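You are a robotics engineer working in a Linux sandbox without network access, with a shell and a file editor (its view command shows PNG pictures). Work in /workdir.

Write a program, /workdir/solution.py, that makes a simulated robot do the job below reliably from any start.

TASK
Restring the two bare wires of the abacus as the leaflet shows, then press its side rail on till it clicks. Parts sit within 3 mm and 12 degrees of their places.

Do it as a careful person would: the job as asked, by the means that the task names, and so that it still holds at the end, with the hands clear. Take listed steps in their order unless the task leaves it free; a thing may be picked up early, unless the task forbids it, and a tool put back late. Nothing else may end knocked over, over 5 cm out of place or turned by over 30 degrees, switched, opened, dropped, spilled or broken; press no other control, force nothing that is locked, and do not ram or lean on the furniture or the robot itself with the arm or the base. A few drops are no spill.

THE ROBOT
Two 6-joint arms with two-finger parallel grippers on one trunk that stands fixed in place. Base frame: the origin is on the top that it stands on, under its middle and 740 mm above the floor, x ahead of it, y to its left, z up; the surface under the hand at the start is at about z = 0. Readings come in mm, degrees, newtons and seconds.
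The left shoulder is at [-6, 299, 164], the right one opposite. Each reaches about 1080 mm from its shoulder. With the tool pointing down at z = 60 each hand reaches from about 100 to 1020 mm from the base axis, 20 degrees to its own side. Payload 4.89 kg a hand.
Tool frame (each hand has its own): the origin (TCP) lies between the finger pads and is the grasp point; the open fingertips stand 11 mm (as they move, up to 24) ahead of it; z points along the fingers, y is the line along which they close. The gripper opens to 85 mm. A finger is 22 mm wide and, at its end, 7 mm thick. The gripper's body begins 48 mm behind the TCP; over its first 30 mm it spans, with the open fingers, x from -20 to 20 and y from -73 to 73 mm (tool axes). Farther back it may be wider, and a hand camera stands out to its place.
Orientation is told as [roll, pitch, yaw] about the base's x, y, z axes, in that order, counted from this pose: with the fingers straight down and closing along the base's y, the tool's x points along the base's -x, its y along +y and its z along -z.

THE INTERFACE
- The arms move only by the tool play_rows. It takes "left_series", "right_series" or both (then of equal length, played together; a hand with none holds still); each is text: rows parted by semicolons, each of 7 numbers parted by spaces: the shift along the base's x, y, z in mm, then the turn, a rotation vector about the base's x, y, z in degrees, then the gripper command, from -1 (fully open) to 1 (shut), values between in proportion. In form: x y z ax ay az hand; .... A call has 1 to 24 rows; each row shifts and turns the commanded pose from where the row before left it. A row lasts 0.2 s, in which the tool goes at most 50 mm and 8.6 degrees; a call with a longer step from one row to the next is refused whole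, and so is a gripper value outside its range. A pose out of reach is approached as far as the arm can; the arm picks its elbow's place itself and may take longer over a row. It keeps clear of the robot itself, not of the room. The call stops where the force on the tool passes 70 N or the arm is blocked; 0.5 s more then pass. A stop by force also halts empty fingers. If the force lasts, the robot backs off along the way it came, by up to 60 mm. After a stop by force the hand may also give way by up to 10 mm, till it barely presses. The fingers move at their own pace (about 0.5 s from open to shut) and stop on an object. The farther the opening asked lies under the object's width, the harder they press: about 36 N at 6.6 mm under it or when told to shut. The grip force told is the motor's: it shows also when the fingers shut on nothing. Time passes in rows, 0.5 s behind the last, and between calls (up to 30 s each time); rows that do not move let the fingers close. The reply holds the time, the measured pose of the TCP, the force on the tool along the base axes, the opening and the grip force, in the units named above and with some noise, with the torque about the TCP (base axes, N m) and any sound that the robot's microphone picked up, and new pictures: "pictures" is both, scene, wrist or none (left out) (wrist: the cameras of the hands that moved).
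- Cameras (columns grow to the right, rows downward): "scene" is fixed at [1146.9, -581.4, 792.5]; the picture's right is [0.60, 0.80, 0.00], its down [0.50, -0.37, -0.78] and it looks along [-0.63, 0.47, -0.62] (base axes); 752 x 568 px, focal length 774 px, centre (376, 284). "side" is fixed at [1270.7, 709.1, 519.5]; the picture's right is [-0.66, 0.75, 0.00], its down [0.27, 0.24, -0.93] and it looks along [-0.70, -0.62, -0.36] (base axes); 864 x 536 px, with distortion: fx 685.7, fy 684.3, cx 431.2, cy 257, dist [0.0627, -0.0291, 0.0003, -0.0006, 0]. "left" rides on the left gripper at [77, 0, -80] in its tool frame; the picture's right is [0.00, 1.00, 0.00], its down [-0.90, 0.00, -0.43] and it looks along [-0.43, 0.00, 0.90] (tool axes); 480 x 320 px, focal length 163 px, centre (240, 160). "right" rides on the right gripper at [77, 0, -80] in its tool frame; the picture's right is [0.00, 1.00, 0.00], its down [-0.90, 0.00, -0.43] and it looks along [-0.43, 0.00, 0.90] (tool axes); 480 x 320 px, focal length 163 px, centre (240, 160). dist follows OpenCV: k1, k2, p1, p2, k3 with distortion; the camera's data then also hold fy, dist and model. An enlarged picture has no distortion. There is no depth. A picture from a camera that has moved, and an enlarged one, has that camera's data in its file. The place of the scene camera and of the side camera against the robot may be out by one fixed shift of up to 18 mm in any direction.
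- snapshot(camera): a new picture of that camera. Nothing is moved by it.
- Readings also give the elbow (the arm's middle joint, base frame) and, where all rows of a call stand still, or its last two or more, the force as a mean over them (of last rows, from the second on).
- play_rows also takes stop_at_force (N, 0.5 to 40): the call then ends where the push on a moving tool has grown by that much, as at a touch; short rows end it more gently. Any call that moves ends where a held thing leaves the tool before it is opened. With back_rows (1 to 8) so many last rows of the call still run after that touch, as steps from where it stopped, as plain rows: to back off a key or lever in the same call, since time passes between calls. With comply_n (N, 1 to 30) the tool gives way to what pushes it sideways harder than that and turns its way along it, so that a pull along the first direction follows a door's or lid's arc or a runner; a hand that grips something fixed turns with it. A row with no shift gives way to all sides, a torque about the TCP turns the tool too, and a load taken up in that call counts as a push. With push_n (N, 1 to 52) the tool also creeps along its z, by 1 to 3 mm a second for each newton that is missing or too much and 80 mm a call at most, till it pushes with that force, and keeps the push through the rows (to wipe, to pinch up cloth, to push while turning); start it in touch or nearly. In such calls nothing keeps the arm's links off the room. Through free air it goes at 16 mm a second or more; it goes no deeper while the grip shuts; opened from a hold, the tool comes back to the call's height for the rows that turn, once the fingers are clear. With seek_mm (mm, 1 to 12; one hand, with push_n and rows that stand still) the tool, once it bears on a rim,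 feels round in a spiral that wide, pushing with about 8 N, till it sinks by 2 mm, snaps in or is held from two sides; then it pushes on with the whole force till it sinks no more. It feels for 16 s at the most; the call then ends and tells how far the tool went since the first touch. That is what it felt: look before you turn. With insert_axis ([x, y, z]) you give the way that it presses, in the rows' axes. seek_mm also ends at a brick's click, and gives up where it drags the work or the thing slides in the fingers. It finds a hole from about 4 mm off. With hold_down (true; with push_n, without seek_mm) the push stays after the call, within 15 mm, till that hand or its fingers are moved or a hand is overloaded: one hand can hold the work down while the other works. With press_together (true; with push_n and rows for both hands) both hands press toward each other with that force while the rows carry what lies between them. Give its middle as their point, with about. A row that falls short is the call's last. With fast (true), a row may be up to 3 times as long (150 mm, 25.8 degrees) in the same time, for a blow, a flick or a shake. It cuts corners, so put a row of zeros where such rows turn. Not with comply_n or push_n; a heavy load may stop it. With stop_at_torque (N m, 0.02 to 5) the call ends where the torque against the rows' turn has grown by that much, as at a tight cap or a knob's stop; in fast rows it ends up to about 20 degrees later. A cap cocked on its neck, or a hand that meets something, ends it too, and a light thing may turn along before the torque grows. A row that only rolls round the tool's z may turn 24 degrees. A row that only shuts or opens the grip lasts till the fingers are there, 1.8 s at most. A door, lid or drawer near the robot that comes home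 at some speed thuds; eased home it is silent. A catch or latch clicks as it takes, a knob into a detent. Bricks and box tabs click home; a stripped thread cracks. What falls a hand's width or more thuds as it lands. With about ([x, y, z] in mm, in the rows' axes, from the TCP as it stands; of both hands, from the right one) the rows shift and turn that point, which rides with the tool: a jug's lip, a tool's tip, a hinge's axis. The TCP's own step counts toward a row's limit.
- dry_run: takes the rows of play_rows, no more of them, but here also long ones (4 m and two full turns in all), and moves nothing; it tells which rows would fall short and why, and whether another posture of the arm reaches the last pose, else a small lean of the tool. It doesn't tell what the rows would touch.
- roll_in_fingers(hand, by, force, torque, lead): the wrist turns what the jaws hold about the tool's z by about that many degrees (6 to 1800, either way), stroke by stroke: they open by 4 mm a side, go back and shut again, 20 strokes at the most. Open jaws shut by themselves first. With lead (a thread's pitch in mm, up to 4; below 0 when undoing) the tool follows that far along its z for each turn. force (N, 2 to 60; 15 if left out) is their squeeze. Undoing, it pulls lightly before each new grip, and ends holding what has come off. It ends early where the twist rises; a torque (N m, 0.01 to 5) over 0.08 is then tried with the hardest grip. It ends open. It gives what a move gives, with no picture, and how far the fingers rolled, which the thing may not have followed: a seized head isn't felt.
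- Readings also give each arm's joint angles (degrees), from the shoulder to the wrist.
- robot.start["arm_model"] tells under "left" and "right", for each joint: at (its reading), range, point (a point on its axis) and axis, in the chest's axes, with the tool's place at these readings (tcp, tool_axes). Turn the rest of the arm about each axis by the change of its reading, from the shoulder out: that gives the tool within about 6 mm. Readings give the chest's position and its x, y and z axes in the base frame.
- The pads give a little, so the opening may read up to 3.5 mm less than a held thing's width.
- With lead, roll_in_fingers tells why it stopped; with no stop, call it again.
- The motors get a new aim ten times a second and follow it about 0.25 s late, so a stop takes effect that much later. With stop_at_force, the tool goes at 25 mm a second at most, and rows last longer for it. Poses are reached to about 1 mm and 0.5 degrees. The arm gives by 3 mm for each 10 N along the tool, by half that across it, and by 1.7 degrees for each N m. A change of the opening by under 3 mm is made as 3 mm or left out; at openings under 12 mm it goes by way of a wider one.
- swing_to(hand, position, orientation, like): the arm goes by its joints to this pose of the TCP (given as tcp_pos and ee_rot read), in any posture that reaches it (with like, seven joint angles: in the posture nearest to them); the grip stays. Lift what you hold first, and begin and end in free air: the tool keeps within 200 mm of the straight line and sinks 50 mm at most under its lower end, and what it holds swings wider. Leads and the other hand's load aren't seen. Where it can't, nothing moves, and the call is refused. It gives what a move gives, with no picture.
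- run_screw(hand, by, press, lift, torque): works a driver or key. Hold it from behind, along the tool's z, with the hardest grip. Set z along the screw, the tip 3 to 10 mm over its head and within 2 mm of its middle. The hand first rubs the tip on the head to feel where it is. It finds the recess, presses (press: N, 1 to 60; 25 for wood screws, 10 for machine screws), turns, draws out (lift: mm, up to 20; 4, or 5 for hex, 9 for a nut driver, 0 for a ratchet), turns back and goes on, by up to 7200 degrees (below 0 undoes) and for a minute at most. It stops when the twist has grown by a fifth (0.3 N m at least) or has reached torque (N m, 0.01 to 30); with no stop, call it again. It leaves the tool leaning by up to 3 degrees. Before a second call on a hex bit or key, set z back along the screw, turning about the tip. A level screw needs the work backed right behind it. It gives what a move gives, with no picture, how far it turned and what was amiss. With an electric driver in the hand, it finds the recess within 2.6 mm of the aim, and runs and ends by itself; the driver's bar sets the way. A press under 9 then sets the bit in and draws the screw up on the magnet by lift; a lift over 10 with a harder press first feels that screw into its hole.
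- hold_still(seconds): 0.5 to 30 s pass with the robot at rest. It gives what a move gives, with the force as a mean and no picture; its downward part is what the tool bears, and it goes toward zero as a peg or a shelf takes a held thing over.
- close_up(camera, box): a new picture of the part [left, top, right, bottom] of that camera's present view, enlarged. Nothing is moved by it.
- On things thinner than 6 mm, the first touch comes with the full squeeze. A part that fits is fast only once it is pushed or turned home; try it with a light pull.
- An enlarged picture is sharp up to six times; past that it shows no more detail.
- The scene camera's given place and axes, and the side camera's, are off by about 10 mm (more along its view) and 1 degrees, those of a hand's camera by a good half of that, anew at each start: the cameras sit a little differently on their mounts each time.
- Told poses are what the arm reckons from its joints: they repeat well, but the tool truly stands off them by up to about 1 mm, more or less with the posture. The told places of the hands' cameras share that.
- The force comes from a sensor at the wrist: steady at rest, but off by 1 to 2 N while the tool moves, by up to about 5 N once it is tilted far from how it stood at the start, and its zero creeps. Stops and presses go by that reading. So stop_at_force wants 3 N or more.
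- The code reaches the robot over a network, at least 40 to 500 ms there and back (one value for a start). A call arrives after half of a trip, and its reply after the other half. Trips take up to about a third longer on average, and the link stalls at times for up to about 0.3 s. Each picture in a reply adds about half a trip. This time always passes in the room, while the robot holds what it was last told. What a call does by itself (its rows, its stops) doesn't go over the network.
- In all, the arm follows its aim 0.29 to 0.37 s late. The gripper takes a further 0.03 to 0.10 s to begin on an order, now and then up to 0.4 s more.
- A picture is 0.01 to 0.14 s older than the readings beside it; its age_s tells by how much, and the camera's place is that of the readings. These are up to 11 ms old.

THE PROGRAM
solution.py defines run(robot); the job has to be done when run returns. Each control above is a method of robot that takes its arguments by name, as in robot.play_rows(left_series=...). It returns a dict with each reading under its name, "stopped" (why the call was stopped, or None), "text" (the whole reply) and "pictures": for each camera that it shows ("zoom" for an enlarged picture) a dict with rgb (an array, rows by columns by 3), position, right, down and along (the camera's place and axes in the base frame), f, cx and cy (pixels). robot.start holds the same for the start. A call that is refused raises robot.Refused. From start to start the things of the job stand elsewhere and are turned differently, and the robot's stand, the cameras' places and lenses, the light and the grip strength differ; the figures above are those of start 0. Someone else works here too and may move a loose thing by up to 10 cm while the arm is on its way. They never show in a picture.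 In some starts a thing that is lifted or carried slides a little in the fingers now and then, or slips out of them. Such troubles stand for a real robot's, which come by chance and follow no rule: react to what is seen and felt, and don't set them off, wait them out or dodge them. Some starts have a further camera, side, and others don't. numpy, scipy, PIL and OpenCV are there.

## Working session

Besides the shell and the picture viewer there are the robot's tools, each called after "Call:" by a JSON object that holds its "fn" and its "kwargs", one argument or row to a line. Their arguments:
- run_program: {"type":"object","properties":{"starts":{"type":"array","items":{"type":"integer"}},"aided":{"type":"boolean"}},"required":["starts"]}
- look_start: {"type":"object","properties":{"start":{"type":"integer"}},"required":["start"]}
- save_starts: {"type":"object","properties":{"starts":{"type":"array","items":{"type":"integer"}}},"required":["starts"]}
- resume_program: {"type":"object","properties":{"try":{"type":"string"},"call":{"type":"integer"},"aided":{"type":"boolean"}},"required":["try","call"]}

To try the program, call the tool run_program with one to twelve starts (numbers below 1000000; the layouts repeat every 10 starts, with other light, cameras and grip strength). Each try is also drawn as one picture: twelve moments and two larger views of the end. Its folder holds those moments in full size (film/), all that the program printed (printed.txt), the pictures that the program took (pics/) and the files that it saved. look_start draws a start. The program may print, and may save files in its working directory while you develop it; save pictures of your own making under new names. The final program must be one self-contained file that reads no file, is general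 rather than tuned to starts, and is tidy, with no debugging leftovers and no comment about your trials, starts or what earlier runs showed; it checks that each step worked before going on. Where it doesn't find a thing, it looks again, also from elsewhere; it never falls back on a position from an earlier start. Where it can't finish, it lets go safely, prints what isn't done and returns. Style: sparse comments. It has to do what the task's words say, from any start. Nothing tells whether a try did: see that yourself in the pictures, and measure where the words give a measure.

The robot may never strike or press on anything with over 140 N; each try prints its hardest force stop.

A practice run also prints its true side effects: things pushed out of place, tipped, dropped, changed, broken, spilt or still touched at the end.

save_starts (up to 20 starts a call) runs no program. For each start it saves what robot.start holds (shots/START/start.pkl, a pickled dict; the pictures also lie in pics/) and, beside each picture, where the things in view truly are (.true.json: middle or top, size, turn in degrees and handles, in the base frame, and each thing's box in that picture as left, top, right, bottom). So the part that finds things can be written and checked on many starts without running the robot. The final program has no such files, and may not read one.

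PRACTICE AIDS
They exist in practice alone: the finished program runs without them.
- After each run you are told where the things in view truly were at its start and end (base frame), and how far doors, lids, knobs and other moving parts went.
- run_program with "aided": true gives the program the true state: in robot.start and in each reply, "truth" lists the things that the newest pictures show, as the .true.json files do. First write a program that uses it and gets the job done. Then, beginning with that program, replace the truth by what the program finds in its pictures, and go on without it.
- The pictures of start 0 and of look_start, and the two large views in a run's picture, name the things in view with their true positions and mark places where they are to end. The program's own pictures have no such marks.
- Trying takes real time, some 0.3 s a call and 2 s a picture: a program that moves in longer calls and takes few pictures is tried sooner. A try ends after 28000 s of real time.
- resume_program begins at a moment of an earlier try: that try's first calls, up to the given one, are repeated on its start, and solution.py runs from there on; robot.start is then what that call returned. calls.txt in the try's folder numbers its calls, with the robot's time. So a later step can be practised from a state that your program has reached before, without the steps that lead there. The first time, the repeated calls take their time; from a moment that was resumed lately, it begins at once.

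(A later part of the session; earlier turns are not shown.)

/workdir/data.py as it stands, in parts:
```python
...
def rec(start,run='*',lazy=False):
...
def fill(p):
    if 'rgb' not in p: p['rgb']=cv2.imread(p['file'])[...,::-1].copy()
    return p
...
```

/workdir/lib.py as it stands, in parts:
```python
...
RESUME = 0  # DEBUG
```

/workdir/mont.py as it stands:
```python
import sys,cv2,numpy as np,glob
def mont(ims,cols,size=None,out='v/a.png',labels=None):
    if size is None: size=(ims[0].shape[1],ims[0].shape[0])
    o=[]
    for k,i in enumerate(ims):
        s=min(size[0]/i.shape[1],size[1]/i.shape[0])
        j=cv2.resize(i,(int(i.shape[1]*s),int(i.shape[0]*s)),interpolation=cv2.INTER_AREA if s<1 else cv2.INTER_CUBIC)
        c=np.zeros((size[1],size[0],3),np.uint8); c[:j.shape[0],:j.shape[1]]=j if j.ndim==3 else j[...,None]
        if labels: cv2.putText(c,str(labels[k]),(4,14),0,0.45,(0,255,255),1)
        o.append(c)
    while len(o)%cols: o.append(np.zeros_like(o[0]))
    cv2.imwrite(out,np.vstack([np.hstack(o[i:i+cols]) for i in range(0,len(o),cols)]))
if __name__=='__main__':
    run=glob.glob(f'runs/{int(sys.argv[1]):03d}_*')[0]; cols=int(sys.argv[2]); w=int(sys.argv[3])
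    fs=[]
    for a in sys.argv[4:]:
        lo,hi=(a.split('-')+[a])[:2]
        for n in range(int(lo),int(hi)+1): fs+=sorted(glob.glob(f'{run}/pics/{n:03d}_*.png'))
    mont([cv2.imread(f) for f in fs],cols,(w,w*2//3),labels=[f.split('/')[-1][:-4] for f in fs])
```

```bash
cd /workdir && cat calls.py data.py; ls runs runs/012*; cat runs/012*/printed.txt; python3 calls.py 12 0 0-60 | cut -c1-220
```

```text
import sys
from data import *
run,s=sys.argv[1].zfill(3),int(sys.argv[2]); a,b=(int(x) for x in sys.argv[3].split('-')) if len(sys.argv)>3 else (0,9999)
L=rec(s,run,True)
for n,(m,k,r,t) in enumerate(L):
    if a<=n<=b:
        if m=='play_rows':
            h='left' if 'left_series' in k else 'right'
            if len(sys.argv)>4 and not r['stopped']: continue
            print(n,t,h[0],k[h+'_series'].count(';')+1,r[h+'_tcp_pos'],r[h+'_ee_rot'],r[h+'_ft_force'],r[h+'_width'],(r['stopped'] or '')[:200],[l for l in r['text'].splitlines() if l.startswith('heard') or 'short' in l])
        elif m=='close_up' and len(sys.argv)<=4: print(n,t,'pic',os.path.basename(r['pictures']['zoom']['file']))
import pickle,glob,numpy as np,cv2,os
from mont import mont
np.set_printoptions(precision=2,suppress=True,linewidth=170)
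def load(start,run='*'):
    f=sorted(glob.glob(f'runs/{run}_start{start}/log.pkl'))[-1]
    return pickle.load(open(f,'rb'))
def tag(e): return e[0] if isinstance(e[0],str) else e[0][0]
def bgr(e): return e[2]['rgb'][...,::-1].copy()
def rec(start,run='*',lazy=False):
    f=sorted(glob.glob(f'runs/{run}_start{start}*/rec.pkl'))
    f=[x for x in f if x.split('/')[1].split('_')[1]==f'start{start}'][-1]
    L=pickle.load(open(f,'rb')); d=os.path.dirname(f)
    Z=iter(sorted(glob.glob(f'{d}/pics/*_zoom.png'),key=lambda x:int(os.path.basename(x).split('_')[0])))
    for n,e in enumerate(L):
        for k,p in e[2]['pictures'].items():
            p['file']=next(Z) if k=='zoom' else f'{d}/pics/000_{k}.png'
            if not lazy: fill(p)
    return L
def fill(p):
    if 'rgb' not in p: p['rgb']=cv2.imread(p['file'])[...,::-1].copy()
    return p
def pics(L,t,hand):
    return [fill(e[2]['pictures']['zoom']) for e in L if e[3]==t and e[0]=='close_up' and e[1]['camera']==hand]
def show(v): return np.clip(np.nan_to_num(v.rgb if hasattr(v,'rgb') else v),0,255).astype(np.uint8)[...,::-1].copy()
def dots(im,px,col=(0,0,255),k=1):
    for u in np.reshape(px,(-1,2)):
        if np.all(np.abs(u)<5000): cv2.circle(im,tuple(np.round(((u+.5)*k-.5)*16).astype(int).tolist()),10,col,-1,cv2.LINE_AA,4)
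    return im
runs:
002_start0
003_start0
004_start0
005_start0
006_start23
006_start24
006_start28
007_start20
007_start21
007_start22
007_start25
007_start26
007_start27
007_start29
008_start1
009_start30
009_start31
009_start32
009_start33
009_start34
009_start35
009_start36
009_start37
009_start38
009_start39
010_start0
011_start0
012_start0

runs/012_start0:
calls.txt
film
film.png
pics
printed.txt
rec.pkl
solution.py
STEP laying the rail on
survey [508.  82.   0.  90.] 0.52 [528. 422.   0.   0.] 0.85 [('d', 462, -534, 0), ('d', 338, -540, 1), ('d', 370, -538, 10), ('d', 306, -538, 11), ('d', 480, 228, 19)]
gauge left [ 0.12  0.09  0.03 -0.57 -0.1   0.24] [ 5.0614e+02  7.9610e+01 -3.4000e-01  9.0080e+01] [0.99 0.94 0.82 0.99 1.  ]
  rail [525.8 419.4  34. ] [-1.3  0.3  0. ] [1. 1. 1. 1.]
  plan left 0 [-1.  0.  0.] [-25.  -0.  12.]
  close 0.9166666666666666
  grip [-0.5 -0.1  0.7] 22.0 [-0.6  0.7 -0.6]
Trying again: a part slipped out of the fingers
survey [506.  80.   0.  90.] 0.48 [518. 386.   0.   0.] 0.88 [('d', 358, -536, 0), ('d', 326, -538, 0), ('d', 296, -538, 0), ('d', 478, 226, 13), ('d', 458, -536, 18)]
gauge right [ 0.15  0.09 -0.12 -0.56  0.42  0.27] [5.0521e+02 7.9690e+01 4.0000e-01 9.0240e+01] [1.   0.85 0.84 0.97 1.  ]
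  rail on [-0.8   0.09 -0.83] [0.22 0.22]
  rail [518.  384.5  25.1] [1.2 0.2 0.6] [0.33 0.31 0.42 0.17]
Trying again: the rail is not where it was
survey [506.  80.   0.  90.] 0.46 [518.  386.    0.    0.6] 0.88 [('d', 326, -534, 0), ('d', 294, -536, 2), ('d', 346, -536, 7), ('d', 264, -536, 9), ('d', 484, 226, 14)]
  rail on [-0.28  0.24 -0.79] [0.25 0.19]
  rail [517.6 384.4  24.2] [-1.2  0.1  0.6] [0.33 0.33 0.28 0.17]
Trying again: the rail is not where it was
survey [508.  80.   0.  90.] 0.51 [518.  384.    0.    0.6] 0.88 [('d', 462, -534, 3), ('d', 370, -540, 4), ('d', 338, -538, 5), ('d', 310, -538, 10), ('d', 480, 226, 13), ('d', 434, 408, 19)]
  rail on [-0.88  0.29 -0.54] [0.22 0.19]
  rail [517.4 384.6  23.4] [ 9.  -0.1  0.6] [0.31 0.42 0.25 0.17]
Trying again: the rail is not where it was
survey [506.  80.   0.  90.] 0.47 [518. 386.   0.   0.] 0.88 [('d', 358, -536, 0), ('d', 328, -538, 0), ('d', 302, -538, 3), ('d', 480, 226, 13), ('d', 458, -536, 17)]
  rail on [-0.02  0.24 -0.72] [0.22 0.19]
  rail [517.9 384.4  25.1] [1.7 0.2 0.6] [0.31 0.33 0.28 0.17]
Trying again: the rail is not where it was
survey [506.  80.   0.  90.] 0.46 [518.  386.    0.    0.6] 0.88 [('d', 324, -534, 0), ('d', 296, -534, 0), ('d', 348, -534, 0), ('d', 264, -536, 8), ('d', 484, 226, 15)]
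  rail on [-0.87  0.19 -0.72] [0.25 0.22]
  rail [517.1 385.1  21.2] [20.7  0.1  0.6] [0.31 0.33 0.31 0.22]
Trying again: the rail is not where it was
Not done: laying the rail on; pressing the rail home
1 None l 1 [380.2, 300.3, 500.6] [0.0, 0.4, -0.1] [0.0, 0.6, -0.7] 85.2  []
2 survey r 12 [530.7, -61.2, 329.6] [0.0, 0.1, 0.0] [-0.1, -0.1, 0.3] 84.8  []
3 survey pic 442_zoom.png
4 survey pic 443_zoom.png
5 survey r 7 [429.5, -60.2, 330.3] [0.1, 24.9, 25.3] [0.5, 0.3, 0.0] 84.8  []
6 survey pic 445_zoom.png
7 survey pic 446_zoom.png
8 survey r 9 [430.5, -258.7, 330.6] [0.0, 24.8, -20.0] [-0.2, 0.5, 0.3] 84.8  []
9 survey pic 448_zoom.png
10 survey pic 449_zoom.png
11 survey r 6 [530.6, -269.9, 330.0] [-0.3, 0.4, -0.3] [-0.3, 0.1, 0.1] 84.8  []
12 survey pic 451_zoom.png
13 survey pic 452_zoom.png
14 survey r 7 [419.4, -480.3, 449.6] [0.2, 0.0, 0.2] [0.2, 0.5, 0.1] 84.8  []
15 survey l 9 [529.4, 59.7, 329.4] [0.2, 0.1, 0.0] [-0.6, 0.5, -1.0] 85.2  []
16 survey pic 455_zoom.png
17 survey pic 456_zoom.png
18 survey l 7 [430.6, 60.2, 330.2] [0.0, 24.8, -25.0] [0.9, -0.7, 0.3] 85.2  []
19 survey pic 458_zoom.png
20 survey pic 459_zoom.png
21 survey l 9 [429.2, 259.5, 330.3] [-0.1, 25.0, 20.1] [0.2, -0.9, -0.8] 85.2  []
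22 survey pic 462_zoom.png
23 survey pic 463_zoom.png
24 survey l 6 [530.2, 270.6, 329.6] [0.0, 0.1, 0.0] [-0.4, 0.2, -0.1] 85.2  []
25 survey pic 465_zoom.png
26 survey pic 466_zoom.png
27 gauge l 5 [507.7, 97.4, 289.6] [0.2, 0.1, 0.0] [0.2, 1.0, -0.6] 85.2  []
28 gauge pic 468_zoom.png
29 gauge l 9 [518.3, 107.3, 240.7] [-0.1, -0.1, 70.0] [0.1, 0.5, -0.5] 85.2  []
30 gauge pic 470_zoom.png
31 gauge l 18 [518.2, 87.5, 240.2] [-0.2, -0.1, -70.0] [-0.4, 1.0, -0.8] 85.2  []
32 gauge pic 472_zoom.png
33 gauge l 12 [497.7, 98.0, 240.3] [-0.1, -20.2, 0.1] [0.4, 0.6, -1.9] 85.2  []
34 gauge pic 475_zoom.png
35 gauge l 3 [507.5, 97.0, 230.5] [0.2, 0.0, -0.1] [-0.3, 0.1, -0.3] 85.2  []
36 gauge pic 477_zoom.png
38 rail l 7 [562.5, 332.2, 249.7] [0.0, -0.1, -0.1] [-0.1, -0.4, -1.3] 85.2  []
39 rail pic 479_zoom.png
40 rail pic 480_zoom.png
41 rail l 3 [563.6, 431.7, 249.8] [0.0, -0.1, -0.1] [-0.3, -0.1, -1.2] 85.2  []
42 rail pic 482_zoom.png
43 rail pic 483_zoom.png
44 rail l 2 [501.1, 419.9, 229.9] [-1.2, 0.4, 0.0] [0.0, 0.5, -0.5] 30.8  []
45 rail l 4 [500.5, 419.3, 81.2] [-1.3, 0.5, 0.0] [-0.5, 0.4, -1.3] 30.8  []
46 rail pic 486_zoom.png
47 rail l 12 [500.4, 419.5, 46.9] [-1.2, 0.4, 0.0] [-0.5, 0.6, -0.4] 30.8  []
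48 rail l 1 [500.4, 419.5, 46.9] [-1.2, 0.4, 0.0] [-0.6, 0.7, -0.6] 22.0  []
49 rail l 7 [500.4, 419.1, 290.1] [-1.2, 0.4, 0.0] [0.0, 0.1, -1.4] 22.0  []
50 seat l 12 [490.3, 336.2, 289.7] [-0.9, 0.2, -23.8] [-0.6, 1.2, -1.2] 12.8 stopped in row 4 (left hand): the held thing left the tool; the commanded pose is now the measured one ['heard: thud']
51 survey l 8 [514.8, 39.7, 340.0] [0.1, -0.2, 0.1] [-0.2, 1.3, -1.1] 84.8  []
52 survey pic 492_zoom.png
53 survey pic 493_zoom.png
54 survey l 7 [414.6, 40.1, 340.5] [-0.2, 25.2, -25.3] [0.0, -0.1, -0.4] 84.8  []
55 survey pic 495_zoom.png
56 survey pic 496_zoom.png
57 survey l 9 [415.2, 240.0, 339.7] [-0.1, 24.8, 20.2] [0.3, -0.5, -0.8] 84.8  []
58 survey pic 498_zoom.png
59 survey pic 499_zoom.png
60 survey l 6 [514.3, 250.3, 340.0] [0.3, 0.1, -0.1] [-0.4, 0.3, -0.8] 84.8  []
```

```bash
cd /workdir && cat mont.py; python3 - <<'E'
from data import *
L=rec(0,'012',True)
for n in (49,50): print(L[n][2]['text']); print(L[n][1])
E
ls runs/012_start0/film; ls runs/012_start0/pics | head -70 | tr '\n' ' '
```

```text
import sys,cv2,numpy as np,glob
def mont(ims,cols,size=None,out='v/a.png',labels=None):
    if size is None: size=(ims[0].shape[1],ims[0].shape[0])
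    o=[]
    for k,i in enumerate(ims):
        s=min(size[0]/i.shape[1],size[1]/i.shape[0])
        j=cv2.resize(i,(int(i.shape[1]*s),int(i.shape[0]*s)),interpolation=cv2.INTER_AREA if s<1 else cv2.INTER_CUBIC)
        c=np.zeros((size[1],size[0],3),np.uint8); c[:j.shape[0],:j.shape[1]]=j if j.ndim==3 else j[...,None]
        if labels: cv2.putText(c,str(labels[k]),(4,14),0,0.45,(0,255,255),1)
        o.append(c)
    while len(o)%cols: o.append(np.zeros_like(o[0]))
    cv2.imwrite(out,np.vstack([np.hstack(o[i:i+cols]) for i in range(0,len(o),cols)]))
if __name__=='__main__':
    run=glob.glob(f'runs/{int(sys.argv[1]):03d}_*')[0]; cols=int(sys.argv[2]); w=int(sys.argv[3])
    fs=[]
    for a in sys.argv[4:]:
        lo,hi=(a.split('-')+[a])[:2]
        for n in range(int(lo),int(hi)+1): fs+=sorted(glob.glob(f'{run}/pics/{n:03d}_*.png'))
    mont([cv2.imread(f) for f in fs],cols,(w,w*2//3),labels=[f.split('/')[-1][:-4] for f in fs])
clock: 667.5
left_tcp_pos: [500.4, 419.1, 290.1]
left_ee_rot: [-1.2, 0.4, 0.0]
left_ft_force: [0.0, 0.1, -1.4]
left_moment: [-0.01, 0.04, -0.01]
left_width: 22.0
left_grip_force: 32.2
left_joint angles: [-18.2, -9.1, 0.0, 106.5, 96.6, 88.9, -18.2]
left_elbow: [-2.0, 391.9, 584.0]
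right_tcp_pos: [419.3, -480.3, 449.7]
right_ee_rot: [0.2, -0.1, 0.2]
right_ft_force: [0.3, 0.4, 0.0]
right_moment: [-0.07, 0.05, 0.01]
right_width: 84.8
right_grip_force: 0.0
right_joint angles: [-31.3, -18.3, 0.0, 89.8, 71.5, 89.7, -31.5]
right_elbow: [-49.9, -345.1, 568.2]
left joints allow a turn about the tool's z of: [150.0, -190.0]
chest position: [0.2, -0.2, 164.0]
chest axes: [[1.0, 0.0, 0.0], [0.0, 1.0, 0.0], [0.0, 0.0, 1.0]]
{'left_series': '0.000 0.000 34.729 0.000 0.000 0.000 0.6941;0.000 0.000 34.729 0.000 0.000 0.000 0.6941;0.000 0.000 34.729 0.000 0.000 0.000 0.6941;0.000 0.000 34.729 0.000 0.000 0.000 0.6941;0.000 0.000 34.729 0.000 0.000 0.000 0.6941;0.000 0.000 34.729 0.000 0.000 0.000 0.6941;0.000 0.000 34.729 0.000 0.000 0.000 0.6941'}
clock: 668.7
left_tcp_pos: [490.3, 336.2, 289.7]
left_ee_rot: [-0.9, 0.2, -23.8]
left_ft_force: [-0.6, 1.2, -1.2]
left_moment: [-0.18, -0.07, 0.0]
left_width: 12.8
left_grip_force: 0.1
left_joint angles: [-7.1, -9.4, 0.0, 106.8, 96.7, 89.4, -30.9]
left_elbow: [-7.9, 404.0, 583.0]
right_tcp_pos: [419.3, -480.2, 449.7]
right_ee_rot: [0.2, -0.1, 0.2]
right_ft_force: [0.2, 0.4, -0.1]
right_moment: [-0.06, 0.04, 0.01]
right_width: 84.8
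right_grip_force: 0.1
right_joint angles: [-31.3, -18.3, 0.0, 89.8, 71.5, 89.7, -31.5]
right_elbow: [-49.9, -345.1, 568.2]
left joints allow a turn about the tool's z of: [140.0, -200.0]
chest position: [0.2, -0.2, 164.0]
chest axes: [[1.0, 0.0001, 0.0], [-0.0001, 1.0, 0.0], [0.0, 0.0, 1.0]]
heard: thud
stopped in row 4 (left hand): the held thing left the tool; the commanded pose is now the measured one
{'left_series': '-3.276 -26.171 -0.008 0.057 -0.192 -7.496 0.6941;-3.276 -26.171 -0.008 0.063 -0.178 -7.496 0.6941;-3.276 -26.171 -0.008 0.068 -0.164 -7.497 0.6941;-3.276 -26.171 -0.008 0.074 -0.151 -7.497 0.6941;-3.276 -26.171 -0.008 0.079 -0.137 -7.497 0.6941;-3.276 -26.171 -0.008 0.085 -0.123 -7.497 0.6941;-3.276 -26.171 -0.008 0.090 -0.109 -7.497 0.6941;-3.276 -26.171 -0.008 0.096 -0.095 -7.497 0.6941;-3.276 -26.171 -0.008 0.101 -0.081 -7.498 0.6941;-3.276 -26.171 -0.008 0.107 -0.067 -7.498 0.6941;-3.276 -26.171 -0.008 0.112 -0.053 -7.498 0.6941;-3.276 -26.171 -0.008 0.118 -0.039 -7.498 0.6941'}
00_0s.png
01_57s.png
02_80s.png
03_118s.png
04_147s.png
05_214s.png
06_269s.png
07_395s.png
08_502s.png
09_687s.png
10_833s.png
11_948s.png
442_zoom.json 442_zoom.png 443_zoom.json 443_zoom.png 445_zoom.json 445_zoom.png 446_zoom.json 446_zoom.png 448_zoom.json 448_zoom.png 449_zoom.json 449_zoom.png 451_zoom.json 451_zoom.png 452_zoom.json 452_zoom.png 455_zoom.json 455_zoom.png 456_zoom.json 456_zoom.png 458_zoom.json 458_zoom.png 459_zoom.json 459_zoom.png 462_zoom.json 462_zoom.png 463_zoom.json 463_zoom.png 465_zoom.json 465_zoom.png 466_zoom.json 466_zoom.png 468_zoom.json 468_zoom.png 470_zoom.json 470_zoom.png 472_zoom.json 472_zoom.png 475_zoom.json 475_zoom.png 477_zoom.json 477_zoom.png 479_zoom.json 479_zoom.png 480_zoom.json 480_zoom.png 482_zoom.json 482_zoom.png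 483_zoom.json 483_zoom.png 486_zoom.json 486_zoom.png 492_zoom.json 492_zoom.png 493_zoom.json 493_zoom.png 495_zoom.json 495_zoom.png 496_zoom.json 496_zoom.png 498_zoom.json 498_zoom.png 499_zoom.json 499_zoom.png 501_zoom.json 501_zoom.png 502_zoom.json 502_zoom.png 505_zoom.json 505_zoom.png 
```

View /workdir/runs/012_start0/film.png

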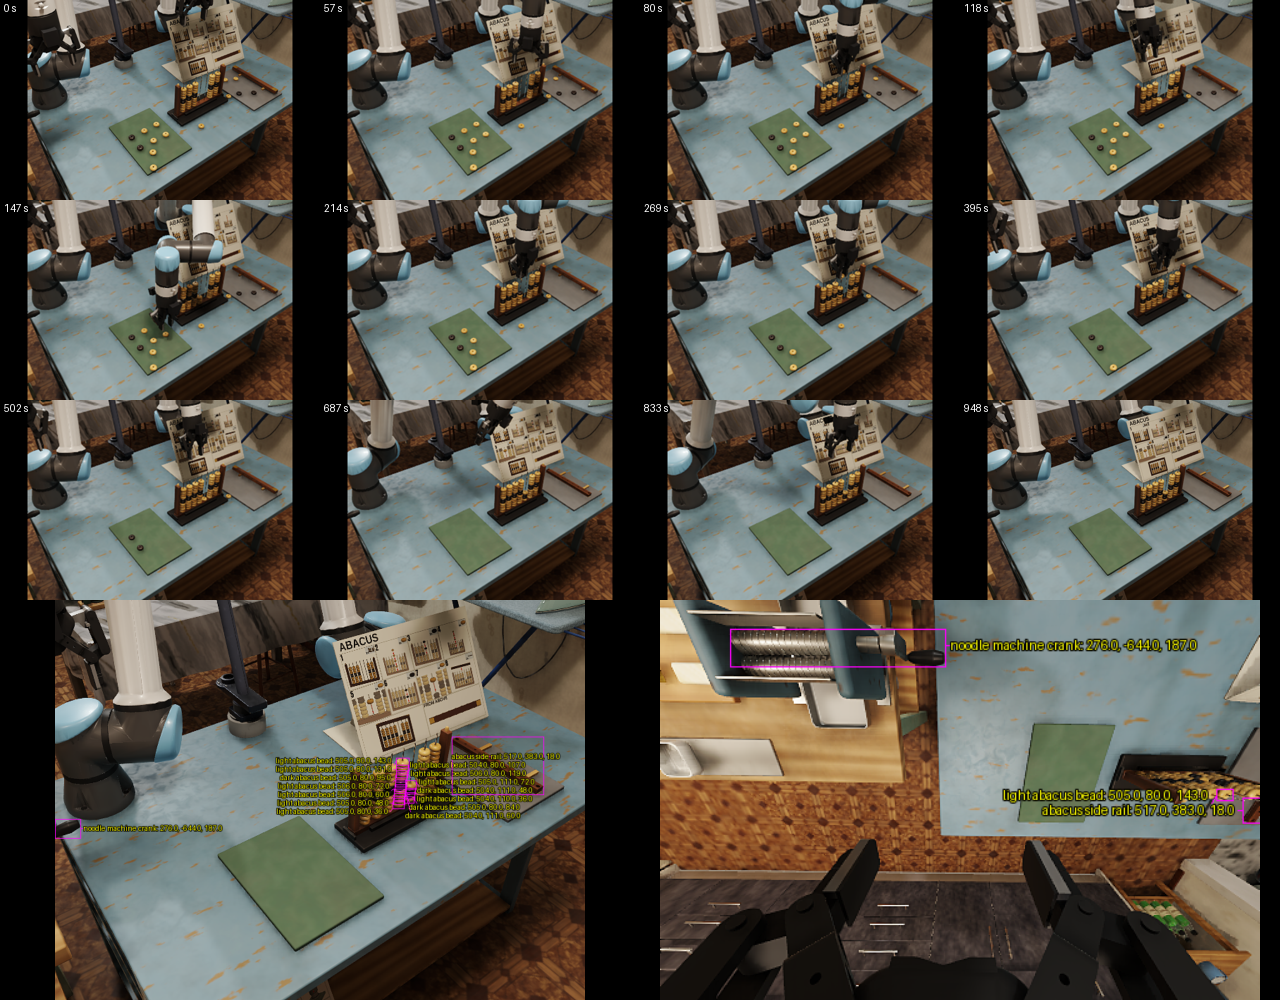

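```bash
cd /workdir && python3 - <<'E'
from data import *
L=rec(0,'012',True)
ps=[(n,e[2]['pictures']['zoom']) for n,e in enumerate(L) if e[0]=='close_up' and e[3]=='rail']
print([n for n,_ in ps])
mont([fill(p)['rgb'][...,::-1] for n,p in ps[:9]],3,(420,280),labels=[n for n,_ in ps])
E
```

```text
[39, 40, 42, 43, 46, 92, 93, 95, 96, 127, 128, 130, 131, 162, 163, 165, 166, 197, 198, 200, 201, 232, 233, 235, 236]
```

View /workdir/v/a.png

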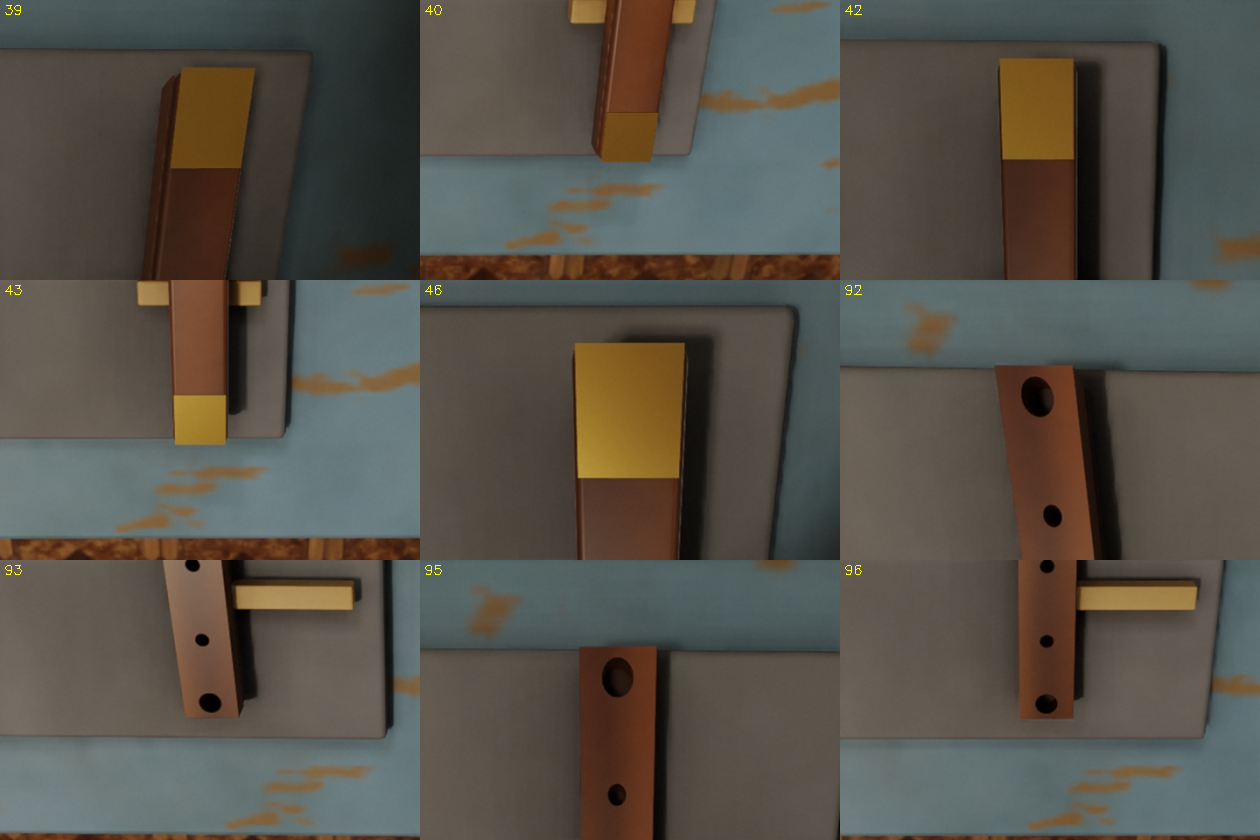

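Call:
{"fn": "run_program", "kwargs": {
  "starts": [40,41,43]
}}

```text
start 40: the program ran to its end; ended at 217 s after 133 calls; force stops 0; side effects: none; picture: runs/013_start40/film.png
truly, at the start (base frame, mm): light abacus bead middle [493.0, -136.0, 16.0], turned 90.0 degrees; light abacus bead middle [559.0, -138.0, 16.0], turned 90.0 degrees; light abacus bead middle [466.0, 360.0, 16.0], turned 53.0 degrees; light abacus bead middle [657.0, -265.0, 16.0], turned 150.0 degrees; dark abacus bead middle [494.0, -252.0, 16.0], turned 90.0 degrees; dark abacus bead middle [553.0, 284.0, 16.0], turned 90.0 degrees; light abacus bead middle [557.0, -194.0, 16.0], turned 90.0 degrees; light abacus bead middle [599.0, 10.0, 6.0], turned -5.0 degrees; light abacus bead middle [532.0, 240.0, 6.0], turned 113.0 degrees; light abacus bead middle [494.0, -194.0, 16.0], turned 90.0 degrees; light abacus bead middle [601.0, -228.0, 16.0], turned -33.0 degrees; dark abacus bead middle [590.0, 343.0, 16.0], turned 90.0 degrees; dark abacus bead middle [556.0, -253.0, 16.0], turned 90.0 degrees; light abacus bead middle [442.0, 312.0, 16.0], turned -67.0 degrees; abacus side rail middle [525.0, 419.0, 26.0], turned 180.0 degrees; open abacus frame middle [505.0, 80.0, 100.0], turned 90.0 degrees
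truly, at the end (base frame, mm): light abacus bead middle [493.0, -136.0, 16.0], turned 90.0 degrees; light abacus bead middle [559.0, -138.0, 16.0], turned 90.0 degrees; light abacus bead middle [466.0, 360.0, 16.0], turned 53.0 degrees; light abacus bead middle [657.0, -265.0, 16.0], turned 150.0 degrees; dark abacus bead middle [494.0, -252.0, 16.0], turned 90.0 degrees; dark abacus bead middle [553.0, 284.0, 16.0], turned 90.0 degrees; light abacus bead middle [557.0, -194.0, 16.0], turned 90.0 degrees; light abacus bead middle [599.0, 10.0, 6.0], turned -5.0 degrees; light abacus bead middle [532.0, 240.0, 6.0], turned 113.0 degrees; light abacus bead middle [494.0, -194.0, 16.0], turned 90.0 degrees; light abacus bead middle [601.0, -228.0, 16.0], turned -33.0 degrees; dark abacus bead middle [590.0, 343.0, 16.0], turned 90.0 degrees; dark abacus bead middle [556.0, -253.0, 16.0], turned 90.0 degrees; light abacus bead middle [442.0, 312.0, 16.0], turned -67.0 degrees; abacus side rail middle [505.0, 80.0, 182.0], turned 90.0 degrees; noodle machine crank middle [276.0, -644.0, 187.0], turned to 0.0 degrees (shut 0.0, open 360.0)
truly, parts that move: noodle machine crank turns from 0 (shut) to 360 (open) degrees: 0 at the start, 0 to 0 on the way, 0 at the end
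STEP laying the rail on
survey [506.  82.   0.  90.] 0.69 [524.  422.    0.   -0.6] 0.86 [('d', 590, 344, 0), ('d', 554, 286, 0), ('l', 442, 314, 0), ('l', 494, -194, 0), ('l', 494, -136, 0), ('l', 602, -228, 0), ('l', 558, -194, 0), ('l', 466, 362, 0), ('l', 560, -138, 0), ('l', 658, -266, 0), ('d', 494, -252, 0), ('l', 532, 240, 0), ('d', 558, -254, 0), ('l', 600, 12, 0), ('d', 364, -558, 10), ('d', 368, -538, 12), ('d', 478, 228, 16), ('d', 306, -538, 17), ('d', 462, -540, 18)]
gauge left [ 0.02 -0.09 -0.09 -0.26  0.73  0.01] [5.0572e+02 8.0870e+01 1.2000e-01 9.0100e+01] [1.   0.83 0.92 1.   0.9 ]
  rail [525.4 419.8  34.6] [-0.8  0.1  0.1] [1.   0.97 0.86 1.  ]
  plan left 0 [-1.  0.  0.] [-25.   0.  12.]
  close 1.0
  grip [0.1 0.4 0.6] 22.0 [-0.7  0.   0.9]
  wires [-0.43  0.22 -0.   -0.05] [0.94 0.65]
  held [1.7  0.1  0.72] [-0.02  2.26  0.03] [0.39 1.  ] 22.0
Trying again: the rail does not show in the fingers
  lay [-0.  0.  1.] [408.7  95.6   9.6]
survey [506.  80.   0.  90.] 0.65 [410.   96.    0.  -90.6] 0.83 [('d', 590, 344, 0), ('d', 554, 284, 0), ('l', 494, -194, 0), ('l', 494, -136, 0), ('l', 602, -228, 0), ('l', 442, 312, 0), ('l', 560, -138, 0), ('l', 558, -194, 0), ('l', 534, 240, 0), ('l', 658, -266, 0), ('d', 494, -252, 0), ('l', 602, 10, 0), ('l', 466, 362, 0), ('d', 558, -254, 0), ('d', 358, -556, 2), ('d', 456, -538, 6), ('d', 480, 226, 11), ('d', 556, -538, 18)]
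gauge right [ 0.04  0.   -0.1   0.16  0.34  0.3 ] [505.4   80.07   1.51  90.13] [0.99 0.78 0.92 1.   0.96]
  rail on [-0.62 -0.73 -1.27] [0.25 0.25]
  rail [409.   96.3  17.5] [  0.2  -0.1 -90.1] [1.   1.   0.89 0.5 ]
  plan right 90 [-0. -0.  0.] [-25.  -0.  12.]
  close 1.0
  grip [-0.2  0.5 -0.6] 22.0 [0.  0.  0.3]
  wires [-0.13  0.43  0.    0.02] [1.   0.59]
  held [ 0.12 -0.03  4.01] [-0.03 -0.21  0.09] [0.52 1.  ] 22.0
  settled [ 0.07 -0.14 -0.55] [ 0.07 -0.2  -0.1 ]
  lowered -1.3 [ 0.  -0.5 -0.4] 
  rail on [0.25 0.02 2.09] [1.   0.75]
STEP pressing the rail home
  touch [ 0.2 -0.   0.3] [-0.2 -0.4  0.8] 
  push 12 [ 0.1 -0.1 -0.1] [-0.1  0.  12.5] 
  push 22 [ 0.2 -0.3 -1.4] [-1.8 -0.7 20.5] heard: snap
  rail on [ 0.03 -0.35  0.78] [1.   0.75]
The abacus is strung and its rail is on.

start 41: the program ran to its end; ended at 374 s after 237 calls; force stops 0; side effects: none; picture: runs/013_start41/film.png
truly, at the start (base frame, mm): light abacus bead middle [493.0, -136.0, 16.0], turned 90.0 degrees; light abacus bead middle [559.0, -138.0, 16.0], turned 90.0 degrees; light abacus bead middle [467.0, 336.0, 16.0], turned -73.0 degrees; light abacus bead middle [656.0, -369.0, 6.0], turned 69.0 degrees; dark abacus bead middle [494.0, -251.0, 16.0], turned 90.0 degrees; dark abacus bead middle [496.0, 242.0, 6.0], turned 170.0 degrees; light abacus bead middle [557.0, -194.0, 16.0], turned 90.0 degrees; light abacus bead middle [429.0, -182.0, 16.0], turned 16.0 degrees; light abacus bead middle [486.0, 285.0, 16.0], turned 90.0 degrees; light abacus bead middle [494.0, -194.0, 16.0], turned 90.0 degrees; light abacus bead middle [624.0, -195.0, 16.0], turned 90.0 degrees; dark abacus bead middle [624.0, 404.0, 16.0], turned -97.0 degrees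; dark abacus bead middle [556.0, -253.0, 16.0], turned 90.0 degrees; light abacus bead middle [669.0, 209.0, 6.0], turned 3.0 degrees; abacus side rail middle [506.0, 493.0, 17.0], turned 126.0 degrees; open abacus frame middle [505.0, 80.0, 100.0], turned 90.0 degrees
truly, at the end (base frame, mm): light abacus bead middle [493.0, -136.0, 16.0], turned 90.0 degrees; light abacus bead middle [559.0, -138.0, 16.0], turned 90.0 degrees; light abacus bead middle [467.0, 336.0, 16.0], turned -73.0 degrees; light abacus bead middle [656.0, -369.0, 6.0], turned 69.0 degrees; dark abacus bead middle [494.0, -251.0, 16.0], turned 90.0 degrees; dark abacus bead middle [496.0, 242.0, 6.0], turned 170.0 degrees; light abacus bead middle [557.0, -194.0, 16.0], turned 90.0 degrees; light abacus bead middle [429.0, -182.0, 16.0], turned 16.0 degrees; light abacus bead middle [486.0, 285.0, 16.0], turned 90.0 degrees; light abacus bead middle [494.0, -194.0, 16.0], turned 90.0 degrees; light abacus bead middle [624.0, -195.0, 16.0], turned 90.0 degrees; dark abacus bead middle [624.0, 404.0, 16.0], turned -97.0 degrees; dark abacus bead middle [556.0, -253.0, 16.0], turned 90.0 degrees; light abacus bead middle [669.0, 209.0, 6.0], turned 3.0 degrees; abacus side rail middle [506.0, 80.0, 186.0], turned 90.0 degrees; noodle machine crank middle [276.0, -644.0, 187.0], turned to 0.0 degrees (shut 0.0, open 360.0)
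truly, parts that move: noodle machine crank turns from 0 (shut) to 360 (open) degrees: 0 at the start, 0 to 0 on the way, 0 at the end

Trying again: the abacus is not where it was
survey [504.   80.    0.   98.4] 0.36 [468.  350.    0.  -79.2] 0.33 [('d', 348, -536, 0), ('d', 624, 404, 0), ('l', 430, -182, 0), ('l', 494, -194, 0), ('l', 494, -136, 0), ('d', 496, -252, 0), ('l', 558, -194, 0), ('l', 660, -370, 0), ('l', 626, -196, 0), ('l', 560, -138, 0), ('d', 558, -254, 0), ('d', 318, -536, 0), ('l', 670, 208, 0), ('d', 466, 224, 0), ('d', 288, -538, 1), ('d', 264, -540, 9)]
gauge left [-0.08  0.   -0.04  0.01  0.46  0.33] [5.0211e+02 7.9640e+01 4.4000e-01 9.5690e+01] [0.21 0.11 0.13 0.47 0.36]
Trying again: the abacus is not where it was
survey [514. 108.   0.  90.] 0.41 [ 578.  -528.     0.     0.6] 0.37 [('d', 624, 404, 0), ('l', 494, -194, 0), ('l', 430, -182, 0), ('l', 494, -136, 0), ('d', 494, -252, 0), ('l', 558, -194, 0), ('l', 626, -196, 0), ('l', 658, -370, 0), ('l', 466, 336, 0), ('d', 558, -254, 0), ('l', 560, -138, 0), ('l', 670, 208, 0), ('l', 486, 284, 0), ('d', 370, -540, 7), ('d', 484, -40, 11), ('d', 466, -40, 13), ('d', 310, -538, 13), ('d', 340, -540, 13), ('d', 544, -46, 15), ('d', 516, -40, 19)]
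gauge right [-0.06 -0.01 -0.   -0.12  0.49  0.05] [ 5.1303e+02  1.0939e+02 -2.9000e-01  8.9390e+01] [0.   0.26 0.25 0.05 0.03]
Trying again: the abacus is not where it was
survey [504.   78.    0.   98.4] 0.34 [ 572.  -526.     0.     0.6] 0.32 [('d', 360, -538, 0), ('d', 624, 404, 0), ('l', 430, -182, 0), ('l', 494, -194, 0), ('l', 494, -136, 0), ('d', 558, -254, 0), ('l', 558, -194, 0), ('l', 626, -196, 0), ('d', 496, -252, 0), ('l', 660, -370, 0), ('l', 560, -138, 0), ('d', 496, 242, 0), ('l', 670, 208, 0), ('l', 466, 336, 0), ('d', 328, -538, 0), ('l', 486, 284, 0), ('d', 302, -538, 3), ('d', 468, 222, 10), ('d', 486, 224, 15), ('d', 546, 204, 20)]
gauge left [-0.04  0.08 -0.06  0.33  0.27 -0.93] [504.52  79.32  -1.07  93.55] [0.15 0.08 0.06 0.37 0.25]
Trying again: the abacus is not where it was
survey [504.   80.    0.   98.4] 0.35 [466. 356.   0. -78.] 0.32 [('d', 348, -536, 0), ('d', 622, 402, 0), ('l', 430, -182, 0), ('l', 496, -194, 0), ('d', 496, -252, 0), ('l', 494, -136, 0), ('l', 558, -194, 0), ('l', 660, -370, 0), ('l', 626, -196, 0), ('l', 560, -138, 0), ('d', 558, -254, 0), ('d', 318, -536, 0), ('l', 670, 208, 0), ('d', 468, 224, 1), ('d', 264, -538, 10)]
gauge right [-0.2   0.26 -0.03  2.02  1.52 -0.1 ] [506.64  82.71  -2.07  96.3 ] [0.13 0.12 0.04 0.36 0.24]
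Trying again: the abacus is not where it was
Not done: laying the rail on; pressing the rail home

start 43: the program ran to its end; ended at 365 s after 217 calls; force stops 0; side effects: none; picture: runs/013_start43/film.png
truly, at the start (base frame, mm): light abacus bead middle [493.0, -336.0, 16.0], turned 90.0 degrees; light abacus bead middle [559.0, -338.0, 16.0], turned 90.0 degrees; light abacus bead middle [485.0, 172.0, 16.0], turned -99.0 degrees; light abacus bead middle [440.0, -541.0, 6.0], turned 65.0 degrees; dark abacus bead middle [494.0, -452.0, 16.0], turned 90.0 degrees; dark abacus bead middle [599.0, 56.0, 16.0], turned -89.0 degrees; light abacus bead middle [557.0, -394.0, 16.0], turned 90.0 degrees; light abacus bead middle [619.0, -199.0, 6.0], turned -51.0 degrees; light abacus bead middle [486.0, 85.0, 16.0], turned 90.0 degrees; light abacus bead middle [494.0, -394.0, 16.0], turned 90.0 degrees; light abacus bead middle [624.0, -395.0, 16.0], turned 90.0 degrees; dark abacus bead middle [610.0, 102.0, 16.0], turned 132.0 degrees; dark abacus bead middle [556.0, -453.0, 16.0], turned 90.0 degrees; light abacus bead middle [677.0, 154.0, 11.0], turned -84.0 degrees; abacus side rail middle [544.0, 303.0, 12.0], turned 163.0 degrees; open abacus frame middle [505.0, -120.0, 100.0], turned 90.0 degrees
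truly, at the end (base frame, mm): light abacus bead middle [493.0, -336.0, 16.0], turned 90.0 degrees; light abacus bead middle [559.0, -338.0, 16.0], turned 90.0 degrees; light abacus bead middle [485.0, 172.0, 16.0], turned -99.0 degrees; light abacus bead middle [440.0, -541.0, 6.0], turned 65.0 degrees; dark abacus bead middle [494.0, -452.0, 16.0], turned 90.0 degrees; dark abacus bead middle [599.0, 56.0, 16.0], turned -89.0 degrees; light abacus bead middle [557.0, -394.0, 16.0], turned 90.0 degrees; light abacus bead middle [619.0, -199.0, 6.0], turned -51.0 degrees; light abacus bead middle [486.0, 85.0, 16.0], turned 90.0 degrees; light abacus bead middle [494.0, -394.0, 16.0], turned 90.0 degrees; light abacus bead middle [624.0, -395.0, 16.0], turned 90.0 degrees; dark abacus bead middle [610.0, 102.0, 16.0], turned 132.0 degrees; dark abacus bead middle [556.0, -453.0, 16.0], turned 90.0 degrees; light abacus bead middle [677.0, 154.0, 11.0], turned -84.0 degrees; abacus side rail middle [544.0, 303.0, 12.0], turned 163.0 degrees
    0.    91.2] 0.51 [542.  302.    0.  -16.8] 0.98 [('d', 610, 102, 0), ('d', 598, 58, 0), ('d', 494, -450, 0), ('l', 494, -396, 0), ('l', 494, -336, 0), ('l', 440, -542, 0), ('l', 560, -338, 0), ('l', 558, -394, 0), ('l', 626, -396, 0), ('d', 556, -452, 0), ('l', 620, -198, 0), ('l', 486, 86, 0), ('l', 682, 154, 0), ('l', 484, 172, 0), ('d', 480, 26, 14)]
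gauge left [ 0.07  0.08  0.07 -1.17  0.6   0.17] [ 5.0523e+02 -1.2012e+02  1.9000e-01  9.0050e+01] [0.96 0.84 0.91 1.   1.  ]
  rail on [-0.65 -0.27 -0.58] [0.25 0.22]
Trying again: the arm did not get there (None)
survey [ 500.  -120.     0.    91.2] 0.54 [542.  300.    0.  -16.8] 0.98 [('d', 600, 56, 0), ('d', 494, -450, 0), ('d', 610, 102, 0), ('l', 494, -396, 0), ('d', 556, -452, 0), ('l', 440, -542, 0), ('l', 494, -338, 0), ('l', 626, -396, 0), ('l', 560, -340, 0), ('l', 558, -394, 0), ('l', 620, -198, 0), ('l', 486, 86, 0), ('l', 486, 172, 0), ('l', 682, 154, 0), ('d', 480, 26, 15)]
  rail on [-0.61 -0.51 -0.54] [0.25 0.19]
Trying again: the arm did not get there (None)
survey [ 506. -120.    0.   90.] 0.57 [542.  302.    0.  -16.8] 0.98 [('d', 610, 102, 0), ('d', 600, 56, 0), ('l', 494, -396, 0), ('l', 492, -336, 0), ('d', 556, -454, 0), ('l', 440, -542, 0), ('d', 494, -452, 0), ('l', 626, -396, 0), ('l', 560, -338, 0), ('l', 556, -394, 0), ('l', 620, -198, 0), ('l', 486, 84, 0), ('l', 484, 172, 0), ('l', 682, 154, 0), ('d', 478, 26, 14)]
  rail on [-0.74 -0.34 -0.4 ] [0.25 0.19]
Trying again: the arm did not get there (None)
survey [ 506. -120.    0.   90.] 0.51 [542.  302.    0.  -16.8] 0.98 [('d', 610, 102, 0), ('d', 600, 56, 0), ('l', 494, -396, 0), ('d', 494, -450, 0), ('d', 556, -452, 0), ('l', 494, -336, 0), ('l', 440, -542, 0), ('l', 560, -338, 0), ('l', 626, -396, 0), ('l', 556, -394, 0), ('l', 620, -198, 0), ('l', 486, 84, 0), ('l', 484, 172, 0), ('l', 682, 154, 0), ('d', 480, 26, 15)]
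  rail on [-0.5  -0.63 -0.66] [0.22 0.22]
Trying again: the arm did not get there (None)
survey [ 500.  -120.     0.    91.2] 0.54 [542.  300.    0.  -16.8] 0.98 [('d', 610, 102, 0), ('d', 598, 56, 0), ('l', 494, -396, 0), ('d', 494, -450, 0), ('d', 556, -452, 0), ('l', 494, -338, 0), ('l', 440, -542, 0), ('l', 626, -396, 0), ('l', 560, -338, 0), ('l', 558, -394, 0), ('l', 620, -198, 0), ('l', 486, 84, 0), ('l', 682, 154, 0), ('l', 484, 172, 0), ('d', 480, 26, 14)]
  rail on [-0.8  -0.44 -0.24] [0.25 0.19]
Trying again: the arm did not get there (None)
Not done: laying the rail on; pressing the rail home
```

```bash
cd /workdir
grep -v '^survey' runs/013_start41/printed.txt | head -24 | cut -c1-200; echo; grep -v '^survey' runs/013_start43/printed.txt | head -12 | cut -c1-200; python3 calls.py 13 43 36-46 | cut -c1-330
```

```text
STEP laying the rail on
gauge left [ 0.05  0.    0.06 -0.7  -0.11 -0.62] [5.0486e+02 7.9440e+01 2.1000e-01 9.0030e+01] [1.   0.83 0.97 1.   1.  ]
  rail [504.9 491.8  25.2] [  5.9  -3.8 -54.2] [1.   0.81 0.69 0.81]
  plan left 126 [ 0. -7.  0.] [-70.   0.  12.]
  close 0.9722222222222222
  grip [ 0.3 -0.2  0.4] 22.0 [-0.7  0.3  0.2]
  wires [ 0.04  0.2  -0.    0.05] [0.93 0.3 ]
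  held [-0.35  1.75  0.71] [-0.13 -0.46  0.04] [1.   0.61] 22.0
  settled [ 0.14  0.04 -0.1 ] [-0.17  0.07 -0.07]
  lowered 3.7 [ 0.2 -0.5  1.5] 
  rail on [-1.76 -1.18  0.61] [0.61 0.14]
Trying again: the step does not show as done
gauge right [-0.26  0.18 -0.04  1.43  1.79  0.05] [508.17  81.84  -2.26  95.61] [0.14 0.1  0.04 0.44 0.16]
Trying again: the abacus is not where it was
gauge left [-0.08  0.   -0.04  0.01  0.46  0.33] [5.0211e+02 7.9640e+01 4.4000e-01 9.5690e+01] [0.21 0.11 0.13 0.47 0.36]
Trying again: the abacus is not where it was
gauge right [-0.06 -0.01 -0.   -0.12  0.49  0.05] [ 5.1303e+02  1.0939e+02 -2.9000e-01  8.9390e+01] [0.   0.26 0.25 0.05 0.03]
Trying again: the abacus is not where it was
gauge left [-0.04  0.08 -0.06  0.33  0.27 -0.93] [504.52  79.32  -1.07  93.55] [0.15 0.08 0.06 0.37 0.25]
Trying again: the abacus is not where it was
gauge right [-0.2   0.26 -0.03  2.02  1.52 -0.1 ] [506.64  82.71  -2.07  96.3 ] [0.13 0.12 0.04 0.36 0.24]
Trying again: the abacus is not where it was
Not done: laying the rail on; pressing the rail home

STEP laying the rail on
gauge right [ 0.03  0.07 -0.08  0.92  0.25  0.42] [ 504.69 -120.49    1.03   90.07] [0.99 0.82 0.92 1.   1.  ]
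Trying again: the arm did not get there (None)
gauge left [ 0.07  0.08  0.07 -1.17  0.6   0.17] [ 5.0523e+02 -1.2012e+02  1.9000e-01  9.0050e+01] [0.96 0.84 0.91 1.   1.  ]
  rail on [-0.65 -0.27 -0.58] [0.25 0.22]
Trying again: the arm did not get there (None)
  rail on [-0.61 -0.51 -0.54] [0.25 0.19]
Trying again: the arm did not get there (None)
  rail on [-0.74 -0.34 -0.4 ] [0.25 0.19]
Trying again: the arm did not get there (None)
  rail on [-0.5  -0.63 -0.66] [0.22 0.22]
Trying again: the arm did not get there (None)
36 gauge r 3 [505.9, -105.7, 230.2] [0.0, -0.2, 0.2] [0.0, -0.5, 0.6] 85.2  []
37 gauge pic 044_zoom.png
39 rail r 8 [548.9, 205.0, 249.9] [0.0, 0.1, -17.0] [-0.1, -0.3, -0.5] 85.2  []
40 rail pic 046_zoom.png
41 rail pic 047_zoom.png
42 rail r 3 [569.7, 272.7, 249.3] [0.2, 0.1, -17.0] [0.1, -0.3, 0.3] 85.2  ['right hand out of reach, approached as far as the arm can: row 3 (row 3: joint 3 at its end (1 is at the shoulder); short by 31.0 mm and 0.0 degrees)']
43 survey r 9 [514.4, -40.3, 339.9] [0.1, -0.4, 0.3] [-0.2, 0.3, 0.1] 85.2  []
44 survey pic 051_zoom.png
45 survey pic 052_zoom.png
46 survey r 7 [415.5, -39.6, 340.8] [0.1, 25.2, 24.8] [-1.4, -0.5, -0.5] 85.2  []
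```

```bash
cd /workdir && python3 calls.py 13 41 48-66 | cut -c1-260; python3 - <<'E'
from data import *
ims=[];lab=[]
for s in (41,40):
    L=rec(s,'013',True)
    ps=[(n,e[2]['pictures']['zoom']) for n,e in enumerate(L) if e[0]=='close_up' and e[3] in('seat','railcheck')]
    ims+=[fill(p)['rgb'][...,::-1] for n,p in ps[:6]]; lab+=[f'{s}:{n}' for n,_ in ps[:6]]
mont(ims,3,(420,280),labels=lab)
E
```

```text
48 rail l 1 [544.6, 434.9, 42.2] [-6.1, 4.0, 125.3] [-0.7, 0.3, 0.2] 22.0  []
49 rail l 7 [544.2, 434.8, 289.7] [-6.1, 4.0, 125.3] [-0.7, 0.5, -0.3] 22.0  []
50 seat l 11 [549.8, 8.4, 289.2] [-0.1, 0.4, 89.9] [-0.1, 0.6, -0.5] 22.0  []
51 seat l 2 [549.5, 10.4, 232.6] [-0.2, 0.6, 89.4] [-0.1, 0.5, 0.0] 22.0  []
52 seat pic 061_zoom.png
53 seat l 2 [504.5, 9.0, 224.0] [0.1, 0.3, 89.5] [0.4, 0.2, 0.0] 22.0  []
54 seat pic 064_zoom.png
55 seat l 1 [506.1, 8.9, 215.5] [-0.6, -0.5, 90.0] [-0.3, 0.3, -0.4] 22.0  []
56 seat l 1 [506.1, 8.9, 215.4] [-0.2, 0.0, 89.5] [0.1, 0.1, -0.2] 22.0  []
57 seat l 14 [505.8, 8.9, 205.7] [-0.2, -0.4, 89.5] [0.2, -0.5, 1.5] 22.0 stopped in row 14 (left hand): the force on the tool changed by as much as was asked; the commanded pose now lies on the row's line, as far along as the tool got []
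58 seat l 1 [505.9, 9.0, 205.7] [0.1, 0.0, 89.5] [0.3, 0.3, 0.5] 40.4  []
59 railcheck l 1 [505.5, 9.0, 229.6] [0.1, 0.0, 89.5] [-0.3, 0.4, -0.5] 40.4  []
60 railcheck l 12 [485.3, 79.5, 270.5] [-0.3, -0.2, -0.3] [0.1, 0.1, 0.0] 40.4  []
61 railcheck pic 073_zoom.png
62 railcheck pic 074_zoom.png
63 survey l 3 [515.1, 39.9, 340.2] [0.1, 0.1, 0.2] [-0.4, 0.0, -0.2] 85.2  []
64 survey pic 076_zoom.png
65 survey pic 077_zoom.png
66 survey l 7 [414.9, 39.8, 340.8] [0.1, 24.9, -24.9] [0.5, 0.2, -2.0] 85.2  []
```

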